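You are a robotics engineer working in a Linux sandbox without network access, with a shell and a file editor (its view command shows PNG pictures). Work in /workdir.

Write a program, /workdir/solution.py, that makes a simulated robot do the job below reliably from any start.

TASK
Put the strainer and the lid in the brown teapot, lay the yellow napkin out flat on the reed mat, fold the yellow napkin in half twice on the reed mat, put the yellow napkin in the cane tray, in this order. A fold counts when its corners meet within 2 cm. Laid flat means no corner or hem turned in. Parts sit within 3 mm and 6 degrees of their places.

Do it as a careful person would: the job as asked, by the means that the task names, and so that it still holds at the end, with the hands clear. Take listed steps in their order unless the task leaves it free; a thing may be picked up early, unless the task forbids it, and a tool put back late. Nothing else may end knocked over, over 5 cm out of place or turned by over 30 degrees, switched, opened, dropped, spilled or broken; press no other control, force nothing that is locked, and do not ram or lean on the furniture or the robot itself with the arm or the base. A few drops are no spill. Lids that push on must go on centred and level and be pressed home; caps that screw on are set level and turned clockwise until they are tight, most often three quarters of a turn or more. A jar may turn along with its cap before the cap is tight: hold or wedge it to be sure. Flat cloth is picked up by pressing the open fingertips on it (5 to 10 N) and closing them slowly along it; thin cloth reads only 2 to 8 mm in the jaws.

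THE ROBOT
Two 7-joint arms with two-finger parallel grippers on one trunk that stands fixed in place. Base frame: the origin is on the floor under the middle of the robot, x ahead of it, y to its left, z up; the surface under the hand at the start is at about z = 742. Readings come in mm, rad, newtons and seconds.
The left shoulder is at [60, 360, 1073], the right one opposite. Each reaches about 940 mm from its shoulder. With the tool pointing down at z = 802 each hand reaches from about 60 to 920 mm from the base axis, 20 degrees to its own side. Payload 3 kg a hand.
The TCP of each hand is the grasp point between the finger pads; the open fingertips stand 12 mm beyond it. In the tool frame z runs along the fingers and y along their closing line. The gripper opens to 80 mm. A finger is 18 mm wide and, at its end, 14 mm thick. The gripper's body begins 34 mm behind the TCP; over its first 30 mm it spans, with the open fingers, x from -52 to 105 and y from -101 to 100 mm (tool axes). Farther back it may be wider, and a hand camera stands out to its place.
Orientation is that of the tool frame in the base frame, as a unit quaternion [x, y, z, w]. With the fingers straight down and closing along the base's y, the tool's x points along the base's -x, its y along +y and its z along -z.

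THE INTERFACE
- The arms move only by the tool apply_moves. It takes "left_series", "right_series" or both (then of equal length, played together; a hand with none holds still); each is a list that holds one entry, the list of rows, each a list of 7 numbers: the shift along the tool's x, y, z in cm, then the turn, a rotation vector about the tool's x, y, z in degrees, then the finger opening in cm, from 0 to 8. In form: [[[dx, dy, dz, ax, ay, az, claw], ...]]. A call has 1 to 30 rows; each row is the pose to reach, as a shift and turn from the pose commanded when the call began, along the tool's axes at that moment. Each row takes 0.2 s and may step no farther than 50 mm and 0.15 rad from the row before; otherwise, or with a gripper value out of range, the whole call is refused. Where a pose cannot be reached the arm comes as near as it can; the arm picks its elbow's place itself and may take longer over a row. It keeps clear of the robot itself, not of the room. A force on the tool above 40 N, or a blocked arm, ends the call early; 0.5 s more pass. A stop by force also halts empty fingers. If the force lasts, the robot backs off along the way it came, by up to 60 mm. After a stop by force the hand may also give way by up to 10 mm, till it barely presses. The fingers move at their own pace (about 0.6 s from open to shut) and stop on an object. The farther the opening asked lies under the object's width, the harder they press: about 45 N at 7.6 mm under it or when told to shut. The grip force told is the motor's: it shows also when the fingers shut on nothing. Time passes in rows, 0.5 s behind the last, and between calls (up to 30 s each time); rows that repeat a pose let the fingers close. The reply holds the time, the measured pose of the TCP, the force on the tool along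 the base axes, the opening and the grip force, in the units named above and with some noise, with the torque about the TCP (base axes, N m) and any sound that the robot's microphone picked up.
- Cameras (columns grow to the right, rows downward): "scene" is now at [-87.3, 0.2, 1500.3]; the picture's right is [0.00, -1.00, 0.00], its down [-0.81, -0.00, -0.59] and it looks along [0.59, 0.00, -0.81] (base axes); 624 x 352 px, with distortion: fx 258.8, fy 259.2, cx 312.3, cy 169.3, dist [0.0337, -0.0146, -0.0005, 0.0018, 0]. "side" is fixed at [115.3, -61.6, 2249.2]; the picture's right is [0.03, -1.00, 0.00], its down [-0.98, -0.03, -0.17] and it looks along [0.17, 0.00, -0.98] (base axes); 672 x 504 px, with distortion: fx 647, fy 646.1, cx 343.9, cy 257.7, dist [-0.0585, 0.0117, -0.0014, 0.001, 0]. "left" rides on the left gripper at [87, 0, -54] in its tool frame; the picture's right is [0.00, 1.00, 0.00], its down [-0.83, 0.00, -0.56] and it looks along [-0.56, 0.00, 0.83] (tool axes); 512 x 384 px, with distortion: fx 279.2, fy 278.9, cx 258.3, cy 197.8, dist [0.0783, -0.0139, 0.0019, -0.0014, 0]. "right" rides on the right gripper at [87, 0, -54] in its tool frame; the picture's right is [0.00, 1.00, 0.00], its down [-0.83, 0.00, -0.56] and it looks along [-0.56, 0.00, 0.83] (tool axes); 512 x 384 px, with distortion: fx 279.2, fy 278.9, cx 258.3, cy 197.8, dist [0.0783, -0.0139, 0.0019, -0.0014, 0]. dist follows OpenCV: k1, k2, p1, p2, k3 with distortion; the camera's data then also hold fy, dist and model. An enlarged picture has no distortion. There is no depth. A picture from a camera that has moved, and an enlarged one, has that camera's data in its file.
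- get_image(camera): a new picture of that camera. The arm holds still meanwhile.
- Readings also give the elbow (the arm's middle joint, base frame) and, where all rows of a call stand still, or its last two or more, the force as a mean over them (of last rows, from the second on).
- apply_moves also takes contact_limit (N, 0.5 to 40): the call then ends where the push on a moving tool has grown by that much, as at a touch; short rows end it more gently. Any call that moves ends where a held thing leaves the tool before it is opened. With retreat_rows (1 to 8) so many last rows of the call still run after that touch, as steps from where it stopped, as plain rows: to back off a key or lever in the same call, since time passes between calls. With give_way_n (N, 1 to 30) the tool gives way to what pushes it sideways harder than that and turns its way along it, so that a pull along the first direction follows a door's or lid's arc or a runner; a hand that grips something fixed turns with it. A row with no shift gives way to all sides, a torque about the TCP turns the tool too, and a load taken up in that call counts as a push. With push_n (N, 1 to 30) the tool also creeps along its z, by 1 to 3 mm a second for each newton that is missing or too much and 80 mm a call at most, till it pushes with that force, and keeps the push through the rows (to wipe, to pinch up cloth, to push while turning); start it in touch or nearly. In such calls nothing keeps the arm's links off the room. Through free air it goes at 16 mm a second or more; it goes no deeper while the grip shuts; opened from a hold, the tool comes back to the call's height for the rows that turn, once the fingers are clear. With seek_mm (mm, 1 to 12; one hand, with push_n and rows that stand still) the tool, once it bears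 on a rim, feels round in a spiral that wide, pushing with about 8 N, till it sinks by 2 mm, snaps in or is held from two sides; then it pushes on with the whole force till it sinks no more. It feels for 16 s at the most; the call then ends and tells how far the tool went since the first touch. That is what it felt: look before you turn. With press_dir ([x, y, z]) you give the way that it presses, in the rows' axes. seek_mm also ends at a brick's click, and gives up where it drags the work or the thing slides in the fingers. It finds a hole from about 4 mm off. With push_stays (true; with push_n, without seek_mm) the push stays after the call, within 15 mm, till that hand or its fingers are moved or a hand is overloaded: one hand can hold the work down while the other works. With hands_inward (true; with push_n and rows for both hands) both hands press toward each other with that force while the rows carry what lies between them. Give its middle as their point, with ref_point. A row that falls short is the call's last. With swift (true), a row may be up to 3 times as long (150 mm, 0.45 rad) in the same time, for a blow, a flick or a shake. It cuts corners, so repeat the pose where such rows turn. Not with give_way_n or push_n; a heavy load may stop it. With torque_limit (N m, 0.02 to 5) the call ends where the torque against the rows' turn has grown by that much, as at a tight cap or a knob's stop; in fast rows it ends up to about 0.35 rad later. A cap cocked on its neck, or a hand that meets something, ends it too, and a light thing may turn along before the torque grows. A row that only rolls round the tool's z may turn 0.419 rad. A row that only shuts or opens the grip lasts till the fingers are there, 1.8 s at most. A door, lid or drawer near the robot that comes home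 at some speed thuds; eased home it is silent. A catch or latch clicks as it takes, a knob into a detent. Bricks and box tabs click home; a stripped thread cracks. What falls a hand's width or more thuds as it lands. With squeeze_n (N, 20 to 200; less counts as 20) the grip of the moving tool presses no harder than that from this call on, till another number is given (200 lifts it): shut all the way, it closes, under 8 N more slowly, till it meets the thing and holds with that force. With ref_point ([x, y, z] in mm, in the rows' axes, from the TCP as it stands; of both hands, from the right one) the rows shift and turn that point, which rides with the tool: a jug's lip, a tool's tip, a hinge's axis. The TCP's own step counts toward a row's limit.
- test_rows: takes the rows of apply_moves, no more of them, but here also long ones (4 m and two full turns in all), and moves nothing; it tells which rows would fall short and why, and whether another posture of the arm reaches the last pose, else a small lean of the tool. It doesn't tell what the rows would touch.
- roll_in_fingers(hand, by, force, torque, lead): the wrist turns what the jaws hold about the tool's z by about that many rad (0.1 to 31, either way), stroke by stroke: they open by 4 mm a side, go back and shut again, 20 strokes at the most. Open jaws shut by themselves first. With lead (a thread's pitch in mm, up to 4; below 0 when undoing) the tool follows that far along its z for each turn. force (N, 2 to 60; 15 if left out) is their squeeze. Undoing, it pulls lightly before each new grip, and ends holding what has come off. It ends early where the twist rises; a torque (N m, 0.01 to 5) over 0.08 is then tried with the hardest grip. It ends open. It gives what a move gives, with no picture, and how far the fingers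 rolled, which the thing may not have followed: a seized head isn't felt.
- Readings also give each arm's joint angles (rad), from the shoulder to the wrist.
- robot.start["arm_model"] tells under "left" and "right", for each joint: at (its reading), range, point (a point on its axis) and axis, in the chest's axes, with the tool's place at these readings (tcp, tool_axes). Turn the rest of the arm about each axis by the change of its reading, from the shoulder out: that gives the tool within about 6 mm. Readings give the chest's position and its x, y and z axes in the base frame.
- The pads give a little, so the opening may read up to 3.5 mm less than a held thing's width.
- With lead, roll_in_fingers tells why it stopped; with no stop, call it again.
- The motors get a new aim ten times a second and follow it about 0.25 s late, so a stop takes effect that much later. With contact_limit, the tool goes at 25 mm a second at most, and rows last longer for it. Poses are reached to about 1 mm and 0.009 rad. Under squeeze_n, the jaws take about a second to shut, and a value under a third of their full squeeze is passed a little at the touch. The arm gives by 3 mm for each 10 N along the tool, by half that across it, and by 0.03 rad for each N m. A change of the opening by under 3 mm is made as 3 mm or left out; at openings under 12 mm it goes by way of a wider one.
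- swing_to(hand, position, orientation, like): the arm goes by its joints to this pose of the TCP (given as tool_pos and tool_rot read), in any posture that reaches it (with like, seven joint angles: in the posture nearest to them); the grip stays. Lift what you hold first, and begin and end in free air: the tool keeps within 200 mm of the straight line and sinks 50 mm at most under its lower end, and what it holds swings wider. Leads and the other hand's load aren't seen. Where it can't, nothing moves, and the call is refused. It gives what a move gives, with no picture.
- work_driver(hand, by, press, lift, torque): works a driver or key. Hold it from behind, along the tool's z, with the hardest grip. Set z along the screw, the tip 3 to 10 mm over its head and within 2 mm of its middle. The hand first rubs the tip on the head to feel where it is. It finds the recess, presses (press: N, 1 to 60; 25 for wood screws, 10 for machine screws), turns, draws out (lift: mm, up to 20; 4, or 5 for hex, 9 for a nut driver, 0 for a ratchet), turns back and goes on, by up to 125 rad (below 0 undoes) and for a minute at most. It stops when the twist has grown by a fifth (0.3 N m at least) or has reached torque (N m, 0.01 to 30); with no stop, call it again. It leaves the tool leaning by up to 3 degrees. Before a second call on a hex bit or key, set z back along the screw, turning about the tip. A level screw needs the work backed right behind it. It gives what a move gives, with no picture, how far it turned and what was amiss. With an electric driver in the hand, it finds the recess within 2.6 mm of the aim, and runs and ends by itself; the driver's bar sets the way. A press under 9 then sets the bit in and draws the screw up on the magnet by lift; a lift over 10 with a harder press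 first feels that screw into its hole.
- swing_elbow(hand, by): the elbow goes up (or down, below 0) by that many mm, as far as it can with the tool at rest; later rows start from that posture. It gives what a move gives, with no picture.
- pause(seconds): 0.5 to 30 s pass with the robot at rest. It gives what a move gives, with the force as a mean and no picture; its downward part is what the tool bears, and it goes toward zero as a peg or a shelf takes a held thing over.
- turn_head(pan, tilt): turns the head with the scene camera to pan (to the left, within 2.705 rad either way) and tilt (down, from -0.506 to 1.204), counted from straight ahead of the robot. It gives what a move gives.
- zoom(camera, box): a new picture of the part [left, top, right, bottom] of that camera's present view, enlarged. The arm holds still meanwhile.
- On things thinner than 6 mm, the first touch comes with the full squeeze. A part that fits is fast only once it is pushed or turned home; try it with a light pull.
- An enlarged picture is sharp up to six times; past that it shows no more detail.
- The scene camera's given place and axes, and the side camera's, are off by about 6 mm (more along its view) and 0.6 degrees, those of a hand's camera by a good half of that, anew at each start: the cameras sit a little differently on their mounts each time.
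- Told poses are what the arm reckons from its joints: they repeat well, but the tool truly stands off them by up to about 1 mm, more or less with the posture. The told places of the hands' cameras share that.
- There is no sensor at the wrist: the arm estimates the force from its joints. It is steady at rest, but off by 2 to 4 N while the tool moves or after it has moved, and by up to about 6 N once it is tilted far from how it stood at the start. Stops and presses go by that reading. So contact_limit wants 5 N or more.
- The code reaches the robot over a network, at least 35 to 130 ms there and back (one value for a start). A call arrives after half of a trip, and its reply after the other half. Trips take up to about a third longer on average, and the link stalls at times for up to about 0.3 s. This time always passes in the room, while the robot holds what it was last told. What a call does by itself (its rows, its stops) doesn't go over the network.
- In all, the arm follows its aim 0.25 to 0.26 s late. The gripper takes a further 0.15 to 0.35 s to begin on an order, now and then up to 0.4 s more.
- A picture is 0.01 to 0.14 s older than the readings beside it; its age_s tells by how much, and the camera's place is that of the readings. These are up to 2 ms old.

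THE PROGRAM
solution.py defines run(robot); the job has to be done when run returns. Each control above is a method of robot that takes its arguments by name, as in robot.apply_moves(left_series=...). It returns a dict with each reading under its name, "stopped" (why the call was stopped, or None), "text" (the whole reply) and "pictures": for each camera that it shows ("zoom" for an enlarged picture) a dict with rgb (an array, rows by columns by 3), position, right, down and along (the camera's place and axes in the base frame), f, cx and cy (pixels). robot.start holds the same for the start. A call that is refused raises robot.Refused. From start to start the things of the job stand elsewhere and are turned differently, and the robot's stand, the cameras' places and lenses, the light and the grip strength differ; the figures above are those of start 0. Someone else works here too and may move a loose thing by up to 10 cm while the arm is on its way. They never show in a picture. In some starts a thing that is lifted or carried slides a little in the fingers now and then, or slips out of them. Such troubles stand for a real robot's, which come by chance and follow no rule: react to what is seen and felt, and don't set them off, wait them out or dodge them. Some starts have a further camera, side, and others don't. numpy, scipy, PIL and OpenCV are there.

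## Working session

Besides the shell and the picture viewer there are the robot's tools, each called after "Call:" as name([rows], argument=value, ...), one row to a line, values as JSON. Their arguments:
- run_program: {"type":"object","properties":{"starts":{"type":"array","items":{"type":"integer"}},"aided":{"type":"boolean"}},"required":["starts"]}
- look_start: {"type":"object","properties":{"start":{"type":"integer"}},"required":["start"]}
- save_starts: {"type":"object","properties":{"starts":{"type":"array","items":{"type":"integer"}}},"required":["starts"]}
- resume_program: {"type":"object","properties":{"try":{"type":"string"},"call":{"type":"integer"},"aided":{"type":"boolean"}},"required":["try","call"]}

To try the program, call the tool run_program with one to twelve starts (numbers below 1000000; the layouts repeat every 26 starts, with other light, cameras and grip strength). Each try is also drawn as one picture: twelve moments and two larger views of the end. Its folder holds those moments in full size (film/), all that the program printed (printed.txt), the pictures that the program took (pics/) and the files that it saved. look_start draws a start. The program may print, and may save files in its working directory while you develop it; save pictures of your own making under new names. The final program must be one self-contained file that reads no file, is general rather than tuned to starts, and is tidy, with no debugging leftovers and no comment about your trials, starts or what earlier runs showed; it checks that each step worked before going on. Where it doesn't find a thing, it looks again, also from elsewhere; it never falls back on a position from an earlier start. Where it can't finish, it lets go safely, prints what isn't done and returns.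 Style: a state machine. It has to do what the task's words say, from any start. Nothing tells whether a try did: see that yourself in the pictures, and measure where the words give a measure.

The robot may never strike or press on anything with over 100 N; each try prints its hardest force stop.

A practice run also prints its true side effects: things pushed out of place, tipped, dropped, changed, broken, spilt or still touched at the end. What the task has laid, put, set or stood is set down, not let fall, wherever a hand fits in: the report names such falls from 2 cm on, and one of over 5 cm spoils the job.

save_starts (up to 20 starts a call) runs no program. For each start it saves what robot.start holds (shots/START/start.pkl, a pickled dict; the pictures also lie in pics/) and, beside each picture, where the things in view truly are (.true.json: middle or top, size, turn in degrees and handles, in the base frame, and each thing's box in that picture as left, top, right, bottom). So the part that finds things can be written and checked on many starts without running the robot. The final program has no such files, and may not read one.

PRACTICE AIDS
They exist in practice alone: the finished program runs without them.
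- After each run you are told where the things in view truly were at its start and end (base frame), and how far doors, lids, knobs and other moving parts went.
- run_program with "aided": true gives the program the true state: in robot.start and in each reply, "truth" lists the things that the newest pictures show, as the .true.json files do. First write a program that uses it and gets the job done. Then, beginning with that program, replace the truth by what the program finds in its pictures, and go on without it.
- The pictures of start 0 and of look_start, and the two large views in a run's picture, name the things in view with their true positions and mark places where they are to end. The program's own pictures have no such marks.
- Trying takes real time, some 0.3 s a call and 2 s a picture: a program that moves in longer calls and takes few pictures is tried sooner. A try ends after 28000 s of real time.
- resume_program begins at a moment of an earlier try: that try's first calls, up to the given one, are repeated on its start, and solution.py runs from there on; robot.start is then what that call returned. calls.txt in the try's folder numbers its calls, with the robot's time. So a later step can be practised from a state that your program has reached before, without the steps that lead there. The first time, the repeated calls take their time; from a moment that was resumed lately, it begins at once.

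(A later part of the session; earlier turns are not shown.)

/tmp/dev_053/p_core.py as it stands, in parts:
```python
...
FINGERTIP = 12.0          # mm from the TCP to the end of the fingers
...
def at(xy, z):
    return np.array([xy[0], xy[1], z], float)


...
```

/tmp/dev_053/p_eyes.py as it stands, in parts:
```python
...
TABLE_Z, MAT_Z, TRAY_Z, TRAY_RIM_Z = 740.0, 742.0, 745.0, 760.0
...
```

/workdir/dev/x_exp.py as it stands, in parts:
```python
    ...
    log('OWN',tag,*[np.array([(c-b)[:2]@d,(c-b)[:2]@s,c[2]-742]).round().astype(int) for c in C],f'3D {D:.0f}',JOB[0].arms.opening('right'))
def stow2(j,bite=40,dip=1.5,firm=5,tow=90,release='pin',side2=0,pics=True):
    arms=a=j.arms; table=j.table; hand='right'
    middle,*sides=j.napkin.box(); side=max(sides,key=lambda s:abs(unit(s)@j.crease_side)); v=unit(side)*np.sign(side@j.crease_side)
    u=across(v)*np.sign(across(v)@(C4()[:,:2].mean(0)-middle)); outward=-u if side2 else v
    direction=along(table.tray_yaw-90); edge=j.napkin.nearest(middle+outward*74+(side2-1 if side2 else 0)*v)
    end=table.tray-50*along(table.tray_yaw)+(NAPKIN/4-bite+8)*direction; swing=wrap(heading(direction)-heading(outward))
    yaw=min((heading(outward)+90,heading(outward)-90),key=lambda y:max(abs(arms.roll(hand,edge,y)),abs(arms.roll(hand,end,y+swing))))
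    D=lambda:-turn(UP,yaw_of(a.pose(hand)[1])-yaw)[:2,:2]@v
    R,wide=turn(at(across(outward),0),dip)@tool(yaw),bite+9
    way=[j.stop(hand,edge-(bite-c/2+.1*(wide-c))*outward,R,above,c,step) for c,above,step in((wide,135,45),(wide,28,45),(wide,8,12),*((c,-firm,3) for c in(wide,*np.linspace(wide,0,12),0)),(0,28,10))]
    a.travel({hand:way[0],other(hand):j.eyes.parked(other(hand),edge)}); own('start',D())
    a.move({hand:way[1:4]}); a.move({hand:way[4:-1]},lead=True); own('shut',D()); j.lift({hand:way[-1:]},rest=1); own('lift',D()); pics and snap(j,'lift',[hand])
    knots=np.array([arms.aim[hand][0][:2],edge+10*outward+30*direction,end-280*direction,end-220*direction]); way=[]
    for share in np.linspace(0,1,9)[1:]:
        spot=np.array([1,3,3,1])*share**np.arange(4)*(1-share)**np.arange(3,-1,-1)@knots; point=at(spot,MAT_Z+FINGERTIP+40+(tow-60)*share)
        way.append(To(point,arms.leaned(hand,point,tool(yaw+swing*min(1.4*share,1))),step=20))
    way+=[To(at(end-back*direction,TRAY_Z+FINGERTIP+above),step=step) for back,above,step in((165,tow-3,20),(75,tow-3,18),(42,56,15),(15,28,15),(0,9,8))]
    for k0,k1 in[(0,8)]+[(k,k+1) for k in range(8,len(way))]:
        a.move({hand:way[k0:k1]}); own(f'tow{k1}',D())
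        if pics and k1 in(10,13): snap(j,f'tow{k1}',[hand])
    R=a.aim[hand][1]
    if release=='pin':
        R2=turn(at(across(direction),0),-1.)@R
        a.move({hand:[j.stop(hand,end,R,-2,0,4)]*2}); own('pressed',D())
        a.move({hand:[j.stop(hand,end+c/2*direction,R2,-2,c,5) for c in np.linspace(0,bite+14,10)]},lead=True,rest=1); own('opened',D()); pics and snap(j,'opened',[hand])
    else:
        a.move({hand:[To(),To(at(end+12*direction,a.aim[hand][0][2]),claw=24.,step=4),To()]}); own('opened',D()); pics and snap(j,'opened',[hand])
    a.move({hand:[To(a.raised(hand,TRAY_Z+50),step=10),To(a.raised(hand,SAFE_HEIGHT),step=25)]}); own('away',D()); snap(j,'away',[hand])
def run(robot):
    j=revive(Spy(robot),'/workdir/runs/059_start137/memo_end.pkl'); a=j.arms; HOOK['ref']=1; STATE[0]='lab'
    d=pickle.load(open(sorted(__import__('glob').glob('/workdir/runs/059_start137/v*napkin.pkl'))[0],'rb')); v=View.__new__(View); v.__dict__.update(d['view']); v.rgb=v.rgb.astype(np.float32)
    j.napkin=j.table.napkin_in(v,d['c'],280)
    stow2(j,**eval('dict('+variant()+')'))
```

View /tmp/m.png

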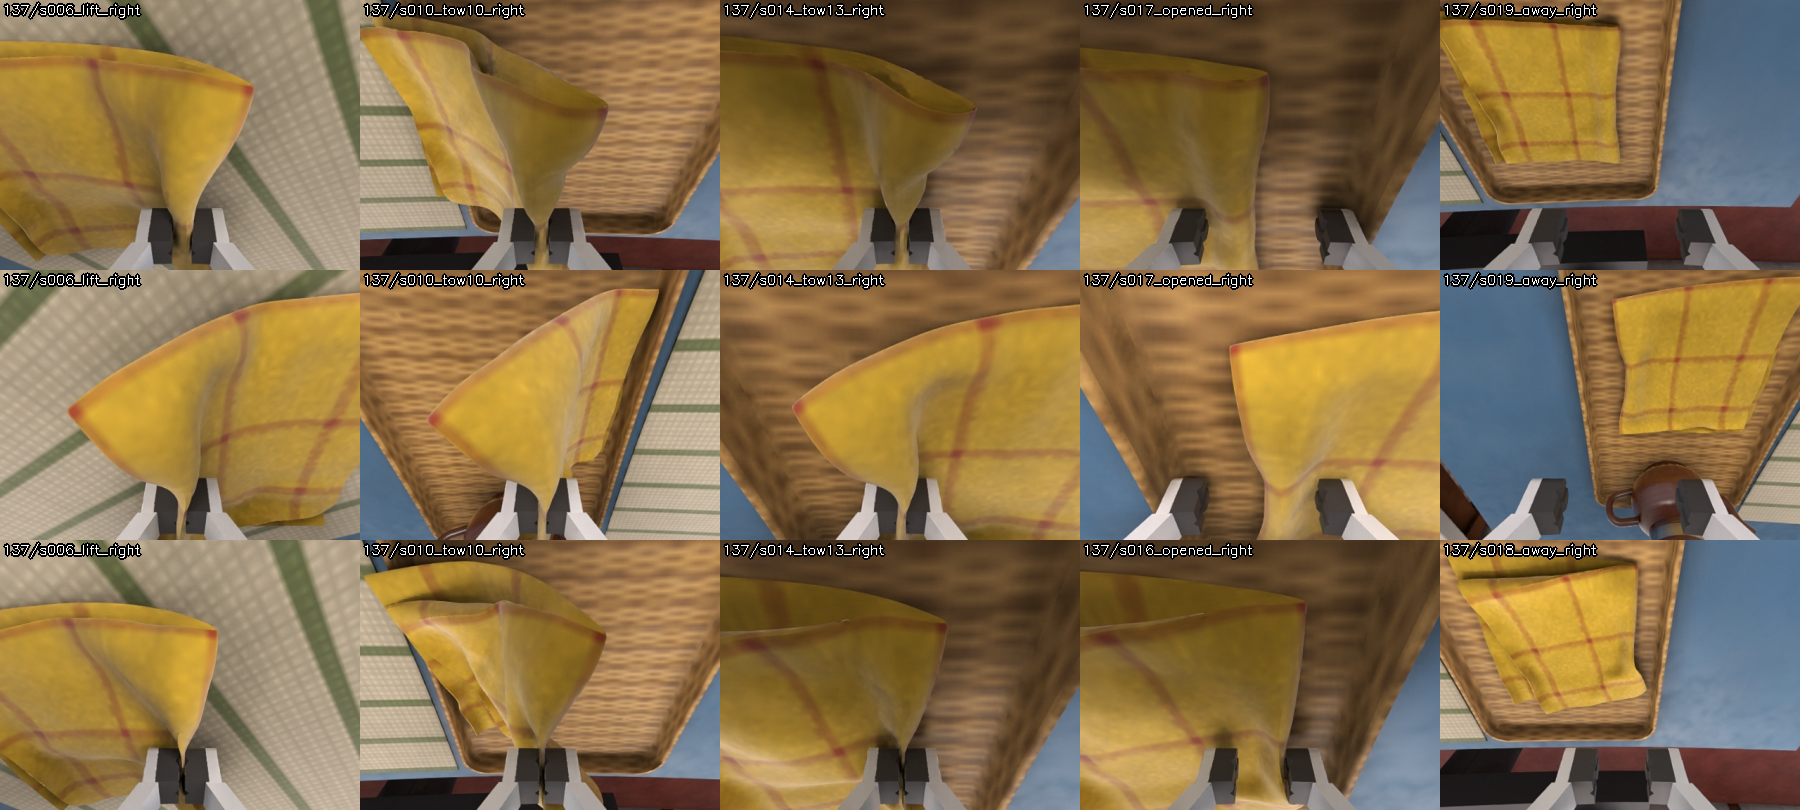

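```bash
cd /workdir; python3 - <<'E'
p='/workdir/dev/x_lab2.py'; s=open(p).read()
s=s.replace("side2=0,pics=True):","side2=0,pics=True,tail=None):").replace("in((165,tow-3,20),(75,tow-3,18),(42,56,15),(15,28,15),(0,9,8))]","in tail or((165,tow-3,20),(75,tow-3,18),(42,56,15),(15,28,15),(0,9,8))]").replace("point=at(spot,MAT_Z+FINGERTIP+40+(tow-60)*share)","point=at(spot,MAT_Z+FINGERTIP+30+(tow-30)*share)")
open(p,'w').write(s)
s=open('/workdir/dev/x_exp.py').read(); open('/workdir/dev/x_exp.py','w').write(open(p).read()+s[s.index('def run(robot)'):])
E
echo "tow=45,release='free',tail=((150,42,20),(100,42,18),(50,40,15),(20,25,15),(0,9,8)) tow=40,release='free',tail=((135,34,20),(100,12,14),(60,10,15),(30,10,15),(0,9,15)) side2=1,tow=45,release='free',tail=((150,42,20),(100,42,18),(50,40,15),(20,25,15),(0,9,8))" > dev/queue.txt; tools/mk.sh 640 x_exp.py
```

```text
1775 ../solution.py
```

Call:
resume_program(try="059_start137", call=170, aided=true)

```text
start 137: the program ran to its end; ended at 323 s after 18 calls; force stops 0; side effects: none; picture: runs/063_start137/film.png
truly, at the start (base frame, mm): teapot strainer middle [672.0, 234.0, 768.0], turned -63.0 degrees; brown teapot lid middle [681.0, 424.0, 756.0], turned 13.0 degrees; yellow napkin middle [468.0, 339.0, 760.0], its own corners [[391.0, 335.0, 741.0], [465.0, 270.0, 741.0], [586.0, 335.0, 741.0], [418.0, 376.0, 759.0]], 22% lying open; reed mat top [565.0, -20.0, 742.0], turned 0.0 degrees; tea tray top [547.0, -370.0, 745.0], turned -90.0 degrees; brown teapot middle [670.0, -370.0, 785.0], turned -90.0 degrees; cane tray middle [547.0, -370.0, 751.0], turned -90.0 degrees
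truly, at the end (base frame, mm): teapot strainer middle [669.0, -373.0, 808.0], turned -65.0 degrees; brown teapot lid middle [669.0, -373.0, 846.0], turned 13.0 degrees; yellow napkin middle [500.0, -363.0, 748.0], its own corners [[434.0, -285.0, 750.0], [435.0, -286.0, 746.0], [430.0, -303.0, 754.0], [435.0, -294.0, 760.0]], 26% lying open; reed mat top [565.0, -20.0, 742.0], turned 0.0 degrees; tea tray top [547.0, -370.0, 745.0], turned -90.0 degrees; cane tray middle [547.0, -370.0, 751.0], turned -90.0 degrees; brown teapot middle [670.0, -370.0, 785.0], turned -90.0 degrees
```

Call:
resume_program(try="059_start137", call=170, aided=true)

```text
start 137: the program ran to its end; ended at 322 s after 18 calls; force stops 0; side effects: none; picture: runs/064_start137/film.png
truly, at the start (base frame, mm): teapot strainer middle [672.0, 234.0, 768.0], turned -63.0 degrees; brown teapot lid middle [681.0, 424.0, 756.0], turned 13.0 degrees; yellow napkin middle [468.0, 339.0, 760.0], its own corners [[391.0, 335.0, 741.0], [465.0, 270.0, 741.0], [586.0, 335.0, 741.0], [418.0, 376.0, 759.0]], 22% lying open; reed mat top [565.0, -20.0, 742.0], turned 0.0 degrees; tea tray top [547.0, -370.0, 745.0], turned -90.0 degrees; brown teapot middle [670.0, -370.0, 785.0], turned -90.0 degrees; cane tray middle [547.0, -370.0, 751.0], turned -90.0 degrees
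truly, at the end (base frame, mm): teapot strainer middle [669.0, -373.0, 808.0], turned -65.0 degrees; brown teapot lid middle [669.0, -373.0, 846.0], turned 13.0 degrees; yellow napkin middle [501.0, -362.0, 748.0], its own corners [[434.0, -285.0, 750.0], [437.0, -286.0, 746.0], [431.0, -302.0, 753.0], [436.0, -293.0, 759.0]], 26% lying open; reed mat top [565.0, -20.0, 742.0], turned 0.0 degrees; tea tray top [547.0, -370.0, 745.0], turned -90.0 degrees; cane tray middle [547.0, -370.0, 751.0], turned -90.0 degrees; brown teapot middle [670.0, -370.0, 785.0], turned -90.0 degrees
```

Call:
resume_program(try="059_start137", call=170, aided=true)

```text
start 137: the program ran to its end; ended at 323 s after 18 calls; force stops 0; side effects: none; picture: runs/065_start137/film.png
truly, at the start (base frame, mm): teapot strainer middle [672.0, 234.0, 768.0], turned -63.0 degrees; brown teapot lid middle [681.0, 424.0, 756.0], turned 13.0 degrees; yellow napkin middle [468.0, 339.0, 760.0], its own corners [[391.0, 335.0, 741.0], [465.0, 270.0, 741.0], [586.0, 335.0, 741.0], [418.0, 376.0, 759.0]], 22% lying open; reed mat top [565.0, -20.0, 742.0], turned 0.0 degrees; tea tray top [547.0, -370.0, 745.0], turned -90.0 degrees; brown teapot middle [670.0, -370.0, 785.0], turned -90.0 degrees; cane tray middle [547.0, -370.0, 751.0], turned -90.0 degrees
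truly, at the end (base frame, mm): teapot strainer middle [669.0, -373.0, 808.0], turned -65.0 degrees; brown teapot lid middle [669.0, -373.0, 846.0], turned 13.0 degrees; yellow napkin middle [512.0, -335.0, 751.0], its own corners [[530.0, -212.0, 747.0], [523.0, -215.0, 743.0], [564.0, -299.0, 755.0], [568.0, -298.0, 757.0]], 32% lying open; reed mat top [565.0, -20.0, 742.0], turned 0.0 degrees; tea tray top [547.0, -370.0, 745.0], turned -90.0 degrees; cane tray middle [547.0, -370.0, 751.0], turned -90.0 degrees; brown teapot middle [670.0, -370.0, 785.0], turned -90.0 degrees
```

```bash
cd /workdir; cat runs/06[345]*/log.txt | grep -v 'STAGE\|lift True' | cut -c1-130
```

```text
[1 297s 2] VARIANT tow=45,release='free',tail=((150,42,20),(100,42,18),(50,40,15),(20,25,15),(0,9,8))
[2 300s 7] OWN start [5 2 4] [0 0 1] [-8  3  9] [-2  1 14] 3D 14 48.8
[4 306s 34] OWN shut [5 1 4] [0 0 1] [-7  3  9] [-1  1 14] 3D 14 10.2
[5 308s 39] OWN lift [5 2 4] [0 0 1] [-10   3   9] [-3  0 14] 3D 15 8.9
[7 313s 60] OWN tow8 [5 1 4] [0 0 1] [-11   6   9] [-2  0 14] 3D 17 6.3
[8 314s 67] OWN tow9 [5 1 4] [0 0 1] [-11   7   9] [-2  1 14] 3D 18 6.3
[9 315s 72] OWN tow10 [3 1 4] [0 0 1] [-13   6   5] [-5  0 13] 3D 17 6.3
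[11 317s 81] OWN tow11 [-3  2 29] [ 0  0 27] [-5  5 17] [-11   1  26] 3D 13 6.3
[12 318s 87] OWN tow12 [1 2 8] [0 0 4] [-17   5  12] [-8  0 18] 3D 19 6.3
[13 319s 93] OWN tow13 [1 2 8] [0 0 4] [-17   6  12] [-8  0 18] 3D 20 6.3
[15 321s 100] OWN opened [1 1 8] [0 0 4] [-17   5  12] [-8  0 18] 3D 19 24.1
[17 323s 103] OWN away [1 1 8] [0 0 4] [-17   5  12] [-8  0 18] 3D 19 24.1
[1 297s 2] VARIANT tow=40,release='free',tail=((135,34,20),(100,12,14),(60,10,15),(30,10,15),(0,9,15))
[2 300s 6] OWN start [5 2 4] [0 0 1] [-8  3  9] [-2  1 14] 3D 14 48.8
[4 306s 30] OWN shut [6 2 4] [0 0 1] [-7  3  9] [-1  1 14] 3D 14 10.2
[5 307s 37] OWN lift [5 2 4] [0 0 1] [-10   2   9] [-3  0 14] 3D 16 8.6
[7 312s 65] OWN tow8 [6 1 4] [0 0 1] [-11   6   9] [-2  0 14] 3D 18 6.6
[8 314s 74] OWN tow9 [6 1 4] [0 0 1] [-11   5   9] [-2  0 14] 3D 18 6.6
[9 315s 80] OWN tow10 [5 1 4] [0 0 1] [-12   4   5] [-3 -1 14] 3D 17 6.6
[11 316s 90] OWN tow11 [4 4 4] [0 0 1] [-7  7 28] [ 6  1 23] 3D 29 6.6
[12 317s 95] OWN tow12 [-2  3 24] [ 0  0 22] [-7  6 12] [-7  1 24] 3D 14 6.6
[13 318s 103] OWN tow13 [1 3 8] [0 0 4] [-16   5  11] [-7  0 18] 3D 18 6.6
[15 320s 112] OWN opened [1 3 8] [0 0 4] [-16   6  11] [-7  1 17] 3D 18 24.4
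[17 322s 116] OWN away [1 3 8] [0 0 4] [-16   6  11] [-7  1 17] 3D 18 24.4
[1 297s 3] VARIANT side2=1,tow=45,release='free',tail=((150,42,20),(100,42,18),(50,40,15),(20,25,15),(0,9,8))
[2 302s 10] OWN start [5 2 4] [0 0 1] [-8  3  9] [-2  1 14] 3D 14 48.8
[4 307s 35] OWN shut [5 1 4] [0 0 1] [-9  4  9] [-2  1 14] 3D 15 10.9
[5 309s 44] OWN lift [5 1 4] [0 0 1] [-6  2  8] [-1  0 14] 3D 13 10.2
[7 313s 61] OWN tow8 [ 6  0 10] [0 0 1] [ -6 -76   6] [  0 -77  11] 3D 78 10.6
[8 314s 68] OWN tow9 [ 6  0 10] [0 0 1] [ 12 -81   6] [ 17 -81  11] 3D 83 10.6
[9 315s 74] OWN tow10 [ 5  1 10] [0 0 1] [ 24 -85   7] [ 29 -84  10] 3D 89 10.6
[11 316s 81] OWN tow11 [ 6  0 11] [0 0 1] [ 34 -90  31] [ 37 -90  32] 3D 102 10.6
[12 318s 86] OWN tow12 [7 0 9] [0 0 1] [ 36 -87  19] [ 40 -86  20] 3D 97 10.6
[13 319s 92] OWN tow13 [7 3 4] [0 0 1] [ 40 -85  14] [ 44 -84  15] 3D 96 10.6
[15 321s 101] OWN opened [7 3 5] [0 0 1] [ 41 -84  13] [ 45 -83  15] 3D 95 24.4
[17 323s 106] OWN away [7 3 5] [0 0 1] [ 41 -84  13] [ 45 -83  15] 3D 95 24.4
```

```bash
cd /workdir; ls; ls dev tools; wc -l dev/p_*.py; cat tools/mk.sh
```

```text
__pycache__
dev
dev_old
pics
runs
shots
solution.py
start0
tools
dev:
base0.py
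d_draw.py
d_job.py
d_log.py
d_resume.py
d_trace.py
e1.py
e2.py
e3.py
e4.py
e5.py
e6.py
p_cloth.py
p_core.py
p_eyes.py
p_fold.py
p_head.py
p_job.py
p_outline.py
p_shapes.py
p_teapot.py
queue.txt
t1.py
x1.py
x2.py
x3.py
x4.py
x5.py
x_again.py
x_exp.py
x_film.py
x_lab.py
x_lab2.py
x_until.py
x_var.py

tools:
b.sh
big.py
closes.py
common.py
corn2.py
corners.py
cz.py
drawn.py
ex.py
fake.py
flaws.py
folds.py
hand.py
mk.sh
mont.py
naps.py
ov2.py
overview.py
plans.py
preflat.py
quaderr.py
reach.py
rows.py
seq.py
smoke.py
snaps.py
stages.py
sub.py
tagged.py
  377 dev/p_cloth.py
  298 dev/p_core.py
  169 dev/p_eyes.py
  201 dev/p_fold.py
    4 dev/p_head.py
   61 dev/p_job.py
  185 dev/p_outline.py
  115 dev/p_shapes.py
  175 dev/p_teapot.py
 1585 total
#!/bin/bash
# mk.sh            clean build;   mk.sh LIMIT [extra.py]   development build
cd /workdir/dev; cat p_head.py p_core.py p_shapes.py p_outline.py p_eyes.py p_teapot.py p_cloth.py p_fold.py p_job.py > ../solution.py
if [ -n "$1" ]; then cat d_trace.py >> ../solution.py; echo "LIMIT=$1" >> ../solution.py; fi
if [ -n "$2" ]; then cat $2 >> ../solution.py; fi
python3 -m py_compile ../solution.py && wc -l ../solution.py
```

```bash
cd /workdir/dev; cat p_head.py p_core.py p_shapes.py
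```

```text
"""Puts the strainer and the lid in the teapot, lays the napkin out flat, folds it twice and stows it in the tray.

Lengths are in mm and angles in degrees, in the robot's base frame. Job at the end of the file is the state machine.
"""
import copy
from collections import Counter, namedtuple
from itertools import product

import cv2
import numpy as np
from scipy.ndimage import gaussian_filter1d, maximum_filter1d, median_filter
from scipy.optimize import least_squares
from scipy.spatial.transform import Rotation

HANDS = ("left", "right")
SIDE = {"left": 1.0, "right": -1.0}
UP = np.array([0.0, 0.0, 1.0])
FINGERS_DOWN = np.diag([-1.0, 1.0, -1.0])
FINGERTIP = 12.0          # mm from the TCP to the end of the fingers
FINGER_WIDTH = 18.0
WRIST_BACK, WRIST_SIDE = 207.0, 88.0
ARM_SPAN = 702.0          # shoulder to wrist, a little short of the stretched arm
SAFE_HEIGHT = 890.0       # the fingers pass over everything on the table

# A stop on a hand's way. None keeps a value; step is the length of a row in mm.
To = namedtuple("To", "position rotation claw step", defaults=(None, None, None, 45.0))


# ---------------------------------------------------------------- geometry

def unit(v):
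    v = np.asarray(v, float)
    return v / max(np.linalg.norm(v), 1e-9)


def dist(a, b):
    return float(np.linalg.norm(np.asarray(a, float) - np.asarray(b, float)))


def heading(v):
    return float(np.degrees(np.arctan2(v[1], v[0])))


def along(degrees):
    return np.array([np.cos(np.radians(degrees)), np.sin(np.radians(degrees))])


def wrap(degrees):
    return (degrees + 180.0) % 360.0 - 180.0


def across(v):
    """The plane vector turned a quarter to the left."""
    return np.array([-v[1], v[0]], float)


def at(xy, z):
    return np.array([xy[0], xy[1], z], float)


def turn(axis, degrees):
    return Rotation.from_rotvec(unit(axis) * np.radians(degrees)).as_matrix()


def tool(yaw, tilt=0.0):
    """Fingers down, the camera behind them as seen along yaw; tilt swings the fingers toward yaw."""
    return turn(UP, yaw) @ turn([0, -1, 0], tilt) @ FINGERS_DOWN


def fingertip_drop(rotation, claw):
    """How far the lowest edge of the fingertips lies under the TCP."""
    return float(np.abs(rotation[2]) @ [FINGER_WIDTH / 2, claw / 2 + 7, FINGERTIP])


def other(hand):
    return HANDS[hand == "left"]


def yaw_of(rotation):
    q = Rotation.from_matrix(rotation @ FINGERS_DOWN).as_quat()
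    return wrap(2 * np.degrees(np.arctan2(q[2], q[3])))


# ---------------------------------------------------------------- arms

class Arms:
    """Moves the two hands through poses given in the base frame."""

    def __init__(self, robot):
        self.robot = robot
        self.reading = dict(robot.start)
        self.aim = {h: self.pose(h) for h in HANDS}
        self.claw = {h: min(self.opening(h), 80.0) if self.grip(h) < 3 else 0.0 for h in HANDS}
        chest = np.array(robot.start["chest position"])
        self.shoulder = {h: chest + robot.start["arm_model"][h]["point"][0] for h in HANDS}

    def pose(self, hand):
        return (np.array(self.reading[hand + "_tool_pos"], float),
                Rotation.from_quat(self.reading[hand + "_tool_rot"]).as_matrix())

    def opening(self, hand):
        return self.reading[hand + "_opening"]

    def grip(self, hand):
        return self.reading[hand + "_grasp_force"]

    def force(self, hand):
        return np.array(self.reading[hand + "_ft_force"], float)

    def call(self, name, **arguments):
        reply = getattr(self.robot, name)(**arguments)
        self.reading.update(reply)
        return reply

    def bearing(self, hand, point):
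        return heading(np.asarray(point)[:2] - self.shoulder[hand][:2])

    def spare(self, hand, position, rotation):
        """How many mm of reach the arm has left at this pose."""
        axis = rotation[:, 2]
        d = position - WRIST_BACK * axis - self.shoulder[hand]
        lengthwise = d @ axis
        return ARM_SPAN - np.hypot(lengthwise, np.linalg.norm(d - lengthwise * axis) - WRIST_SIDE)

    def leaned(self, hand, position, rotation, stretch=0.0):
        """The rotation, with the fingers swung outward as far as it takes to reach the position."""
        hinge = at(-across(along(self.bearing(hand, position))), 0)
        options = [turn(hinge, a) @ rotation for a in range(0, 61, 3)]
        spare = [self.spare(hand, position, r) + stretch for r in options]
        return next((r for r, s in zip(options, spare) if s >= 0), options[int(np.argmax(spare))])

    def roll(self, hand, position, yaw):
        """How far the wrist is rolled from the middle of its range."""
        return wrap(yaw - self.bearing(hand, position) + 45 * SIDE[hand])

    def rows(self, hand, poses):
        p0, r0 = self.aim[hand]
        return [[float(v) for v in (*(r0.T @ (p - p0) / 10),
                                    *Rotation.from_matrix(r0.T @ r).as_rotvec(degrees=True), claw / 10)]
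                for p, r, claw in poses]

    def unwound(self, hand, position, rotation):
        """A pose as six numbers that blend without taking the wrist through its end stop."""
        yaw = yaw_of(rotation)
        lean = Rotation.from_matrix(turn(UP, -yaw) @ rotation @ FINGERS_DOWN).as_rotvec(degrees=True)
        yaw = self.roll(hand, position, yaw) + self.bearing(hand, position) - 45 * SIDE[hand]
        return np.r_[position, yaw, lean[:2]]

    def trace(self, ways):
        """Cuts the ways of the hands into rows of equal number."""
        now = {h: To(*self.aim[h], self.claw[h]) for h in ways}
        poses = {h: [] for h in ways}
        for k in range(max(map(len, ways.values()))):
            ends, count = {}, 1
            for h, way in ways.items():
                goal = To(*(old if new is None else new for old, new in zip(now[h], way[min(k, len(way) - 1)])))
                ends[h] = self.unwound(h, *now[h][:2]), self.unwound(h, *goal[:2])
                change = ends[h][1] - ends[h][0]
                count = max(count, int(np.ceil(np.linalg.norm(change[:3]) / goal.step)),
                            int(np.ceil((abs(change[3]) + np.linalg.norm(change[4:])) / 8.4)))
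                now[h] = goal
            for h in ways:
                for v in np.linspace(*ends[h], count + 1)[1:]:
                    lean = Rotation.from_rotvec([v[4], v[5], 0], degrees=True).as_matrix()
                    poses[h].append((v[:3], turn(UP, v[3]) @ lean @ FINGERS_DOWN, now[h].claw))
        return poses

    def move(self, ways, rest=0, lead=False, **options):
        """Plays the ways together. True if every hand got to the end of its way.

        The fingers answer later than the arm; with lead they get their orders a row early.
        """
        poses = {h: p + p[-1:] * rest for h, p in self.trace(ways).items()}
        if lead:
            poses = {h: [(*now[:2], then[2]) for now, then in zip(p, p[1:] + p[-1:])] for h, p in poses.items()}
        for first in range(0, len(next(iter(poses.values()))), 30):
            part = {h: p[first:first + 30] for h, p in poses.items()}
            reply = self.call("apply_moves", **{h + "_series": [self.rows(h, p)] for h, p in part.items()}, **options)
            arrived = not reply["stopped"]
            for h, p in part.items():
                position, rotation, self.claw[h] = p[-1]
                off = dist(self.pose(h)[0], position) > 12 or \
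                    Rotation.from_matrix(rotation.T @ self.pose(h)[1]).magnitude() > 0.06
                self.aim[h] = self.pose(h) if reply["stopped"] or off else (position, rotation)
                arrived &= not off
            if not arrived:
                return False
        return True

    def clear(self, ways):
        """True if the hands can go these ways without falling short."""
        series = {}
        for h, poses in self.trace(ways).items():
            picked = np.linspace(len(poses) - 1, 0, min(len(poses), 30)).round().astype(int)[::-1]
            series[h + "_series"] = [self.rows(h, [poses[k] for k in picked])]
        try:
            return not any("fall short" in key for key in self.robot.test_rows(**series))
        except self.robot.Refused:
            return False

    def swing(self, hand, position, rotation, **options):
        try:
            self.call("swing_to", hand=hand, position=position.tolist(),
                      orientation=Rotation.from_matrix(rotation).as_quat().tolist(), **options)
        except self.robot.Refused:
            return False
        self.aim[hand] = self.pose(hand)
        return True

    def unwind(self, hand):
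        """Brings a twisted upper arm back into the plane of the arm, with the tool left where it is."""
        joints = [float(j) for j in self.reading[hand + "_joint angles"]]
        if abs(joints[2]) > 0.55 and self.aim[hand][0][2] > SAFE_HEIGHT + 30:
            joints[0] = -SIDE[hand] * float(np.radians(self.bearing(hand, self.aim[hand][0])))
            joints[2] = joints[4] = 0.0
            self.swing(hand, *self.aim[hand], like=joints)

    def travel(self, goals):
        """Lifts the hands off the work and apart, and takes them to their goals in free air."""
        gap = (self.aim["left"][0] - self.aim["right"][0])[:2]
        apart = at(unit(gap), 0) * max(340 - np.linalg.norm(gap), 0) / 2
        goals = {h: goal._replace(rotation=self.aim[h][1]) if goal.rotation is None else goal for h, goal in goals.items()}
        ways = {h: [To(self.raised(h, 790), step=30), To(self.raised(h, SAFE_HEIGHT) + SIDE[h] * apart), goal]
                for h, goal in goals.items()}
        arrived = self.move(ways, rest=1)
        for hand in sorted(goals, key=lambda h: -SIDE[h] * goals[h].position[1]):
            self.unwind(hand)
            if not (arrived or self.move({hand: [To(self.raised(hand, SAFE_HEIGHT + 50)), goals[hand]]}, rest=1)):
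                self.swing(hand, *goals[hand][:2])
        return all(dist(self.aim[h][0], goal.position) < 10 for h, goal in goals.items())

    def settle(self, hand):
        """Takes up what the hand is off its aim."""
        self.move({hand: [To(2 * self.aim[hand][0] - self.pose(hand)[0])]})

    def shifted(self, hand, by):
        return self.aim[hand][0] + np.asarray(by, float)

    def raised(self, hand, z):
        """Straight above the hand, no lower than z."""
        return at(self.aim[hand][0], max(self.aim[hand][0][2], z))


# ---------------------------------------------------------------- cameras

class View:
    """A picture with its camera."""

    def __init__(self, picture, gain=1.0):
        self.rgb = np.ascontiguousarray(picture["rgb"] * gain, np.float32)
        self.position = np.array(picture["position"], float)
        self.axes = np.array([picture[k] for k in ("right", "down", "along")], float)
        self.focal = np.array([picture["f"], picture.get("fy", picture["f"])], float)
        self.centre = np.array([picture["cx"], picture["cy"]], float)
        self.distortion = np.array(picture.get("dist", np.zeros(5)), float)
        self.size = np.array(self.rgb.shape[1::-1], float)

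    def remounted(self, error):
        """The same view from a camera that is shifted (mm) and turned (degrees) along its own axes."""
        view = copy.copy(self)
        view.position = self.position + error[:3] @ self.axes
        view.axes = Rotation.from_rotvec(error[3:], degrees=True).as_matrix() @ self.axes
        return view

    def pixels(self, points):
        local = (np.asarray(points, float) - self.position) @ self.axes.T
        depth = np.maximum(local[..., 2], 1e-3)
        x, y = np.clip(local[..., 0] / depth, -2, 2), np.clip(local[..., 1] / depth, -2, 2)
        k1, k2, p1, p2, k3 = self.distortion
        r = np.minimum(x * x + y * y, 3.0)
        gain = 1 + r * (k1 + r * (k2 + r * k3))
        return np.stack([x * gain + 2 * p1 * x * y + p2 * (r + 2 * x * x),
                         y * gain + 2 * p2 * x * y + p1 * (r + 2 * y * y)], -1) * self.focal + self.centre

    def rays(self, pixels):
        flat = (np.asarray(pixels, float).reshape(-1, 2) - self.centre) / self.focal
        flat = cv2.undistortPoints(flat[:, None], np.eye(3), self.distortion)[:, 0]
        return np.c_[flat, np.ones(len(flat))] @ self.axes

    def on_plane(self, pixels, z):
        rays = self.rays(pixels)
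        return self.position[:2] + rays[:, :2] * ((z - self.position[2]) / rays[:, 2])[:, None]


class Plan:
    """A view drawn onto a level plane: rows run along the base's x, columns along its y."""

    def __init__(self, view, middle, half, z, scale=1.0):
        self.origin = np.asarray(middle, float)[:2] - half
        self.scale = scale
        count = np.ceil(2 * np.broadcast_to(half, 2) / scale).astype(int)
        grid = np.stack(np.meshgrid(np.arange(count[0]), np.arange(count[1]), indexing="ij"), -1)
        self.grid = self.origin + grid * scale
        uv = view.pixels(np.dstack([self.grid, np.full(count, z)])).astype(np.float32)
        self.seen = ((uv > 1) & (uv < view.size - 2)).all(-1)
        self.rgb = cv2.remap(view.rgb, uv[..., 0], uv[..., 1], cv2.INTER_LINEAR)

    def points(self, pixels):
        return self.origin + np.asarray(pixels, float)[..., ::-1] * self.scale

    def pixels(self, points):
        return ((np.asarray(points, float)[..., :2] - self.origin) / self.scale)[..., ::-1]


# ---------------------------------------------------------------- seeing rigid things

# A level edge: points about its middle, their outward normals, and a shade that rises across it.
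Shape = namedtuple("Shape", "points normals shade")


def blueness(rgb):
    return (rgb[..., 2] - rgb[..., 0]) / (rgb.mean() + 10)


def brightness(rgb):
    return np.sqrt(rgb.mean(-1) / (rgb.mean() + 10))


def darkness(rgb):
    return -3 * brightness(rgb)


def not_brown(rgb):
    light = np.log(rgb + 8)
    return 2 * (light[..., 1] - light[..., 0])


def circle(radius, shade):
    normals = along(np.arange(0, 360, 4.0)).T
    return Shape(radius * normals, normals, shade)


def rectangle(size, shade):
    normals = along(np.repeat([0, 90, 180, 270], 40)).T
    slide = np.tile(np.linspace(-0.85, 0.85, 40), 4)[:, None] * normals[:, ::-1]
    return Shape((normals + slide) * size / 2, normals, shade)


def turned(shape, yaw):
    rotation = turn(UP, yaw)[:2, :2]
    return Shape(shape.points @ rotation.T, shape.normals @ rotation.T, shape.shade)


def match(plan, shape):
    """For each place in the plan, the share of the shape's edge that is seen when it is put there."""
    slope = np.array(np.gradient(cv2.GaussianBlur(shape.shade(plan.rgb), (0, 0), 1.0)))
    slope *= cv2.erode(plan.seen.astype(np.uint8), np.ones((5, 5))) / (np.linalg.norm(slope, axis=0) + 0.04)
    cells = np.round(shape.points / plan.scale).astype(int)
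    half = np.abs(cells).max()
    kernels = np.zeros((2, 2 * half + 1, 2 * half + 1), np.float32)
    for kernel, part in zip(kernels, shape.normals.T):
        np.add.at(kernel, tuple((cells + half).T), part / len(cells))
    return sum(cv2.filter2D(s, -1, k, borderType=cv2.BORDER_CONSTANT) for s, k in zip(slope, kernels))


def best_place(plan, score):
    return plan.points(np.unravel_index(score.argmax(), score.shape)[::-1]), float(score.max())


def edge_pixels(view, shape, middle, reach):
    """Where the shade rises most within reach of each point of the shape: the pixels and whose they are."""
    steps = np.linspace(-reach, reach, 41)
    probes = middle[:2] + shape.points[:, None] + steps[:, None] * shape.normals[:, None]
    uv = view.pixels(np.dstack([probes, np.full(probes.shape[:2], middle[2])])).astype(np.float32)
    rise = gaussian_filter1d(cv2.remap(shape.shade(view.rgb), uv[..., 0], uv[..., 1], cv2.INTER_LINEAR), 2.0, order=1)
    rise *= ((uv > 1) & (uv < view.size - 2)).all((1, 2))[:, None]
    top = rise.max(1)
    index = np.flatnonzero((top > 0.3 * np.percentile(top, 85)) & (top > 0) & (np.abs(rise.argmax(1) - 20) < 18))
    weight = np.maximum(rise[index] - 0.7 * top[index, None], 0) * (np.abs(np.arange(41) - rise[index].argmax(1)[:, None]) < 7)
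    return (uv[index] * weight[..., None]).sum(1) / weight.sum(1)[:, None], index


def edge_misses(view, pixels, shape, index, middle):
    return ((view.on_plane(pixels, middle[2]) - middle[:2] - shape.points[index]) * shape.normals[index]).sum(1)


def fit_circle(view, shape, middle, give):
    """The circle's middle, its height free by about give mm, and the share of its edge that fits."""
    guess = middle = np.array(middle, float)
    for reach in (5.0, 2.5):
        pixels, index = edge_pixels(view, shape, middle, reach)
        if len(index) < 12:
            return middle, 0.0
        fit = least_squares(lambda m: np.r_[edge_misses(view, pixels, shape, index, m), (m[2] - guess[2]) / give],
                            middle, loss="cauchy", f_scale=0.5)
        middle = fit.x
    return middle, float((np.abs(fit.fun[:-1]) < 0.8).sum() / len(shape.points))


def find_rectangle(view, shape, near, half, yaws):
    """The middle and yaw of the rectangle, and the share of its edge that is seen."""
    plan = Plan(view, near, half, near[2], 5.0)
    (middle, share), yaw = max(((best_place(plan, match(plan, turned(shape, yaw))), yaw) for yaw in yaws),
                               key=lambda found: found[0][1])
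    return at(middle, near[2]), yaw, share


def calibrate(views, shape, middle, yaw):
    """Fits the mat's place and the mounting errors of both hand cameras to the mat's edges in all views."""
    likely = np.r_[np.tile([2.5, 2.5, 4.5, 0.22, 0.22, 0.22], 2), np.full(3 * len(views), 0.6)]

    def mounts(x):
        return {"left": x[3:9], "right": x[9:15]}

    def corrected(x):
        return [view.remounted(mounts(x)[hand] + np.r_[sway, 0, 0, 0])
                for (hand, view), sway in zip(views, x[15:].reshape(-1, 3))]

    def misses(x):
        return np.concatenate([edge_misses(view, pixels, turned(shape, x[2]), index, at(x, middle[2])) / 1.5
                               for view, (pixels, index) in zip(corrected(x), edges) if len(index)])

    x = np.r_[middle[:2], yaw, np.zeros(len(likely))]
    for reach in (22.0, 7.0):
        edges = [edge_pixels(view, turned(shape, x[2]), at(x, middle[2]), reach) for view in corrected(x)]
        x = least_squares(lambda v: np.r_[np.arctan(misses(v)), v[3:] / likely], x).x
    return x[:2], mounts(x), float(np.mean(np.abs(misses(x)) < 0.7))
```

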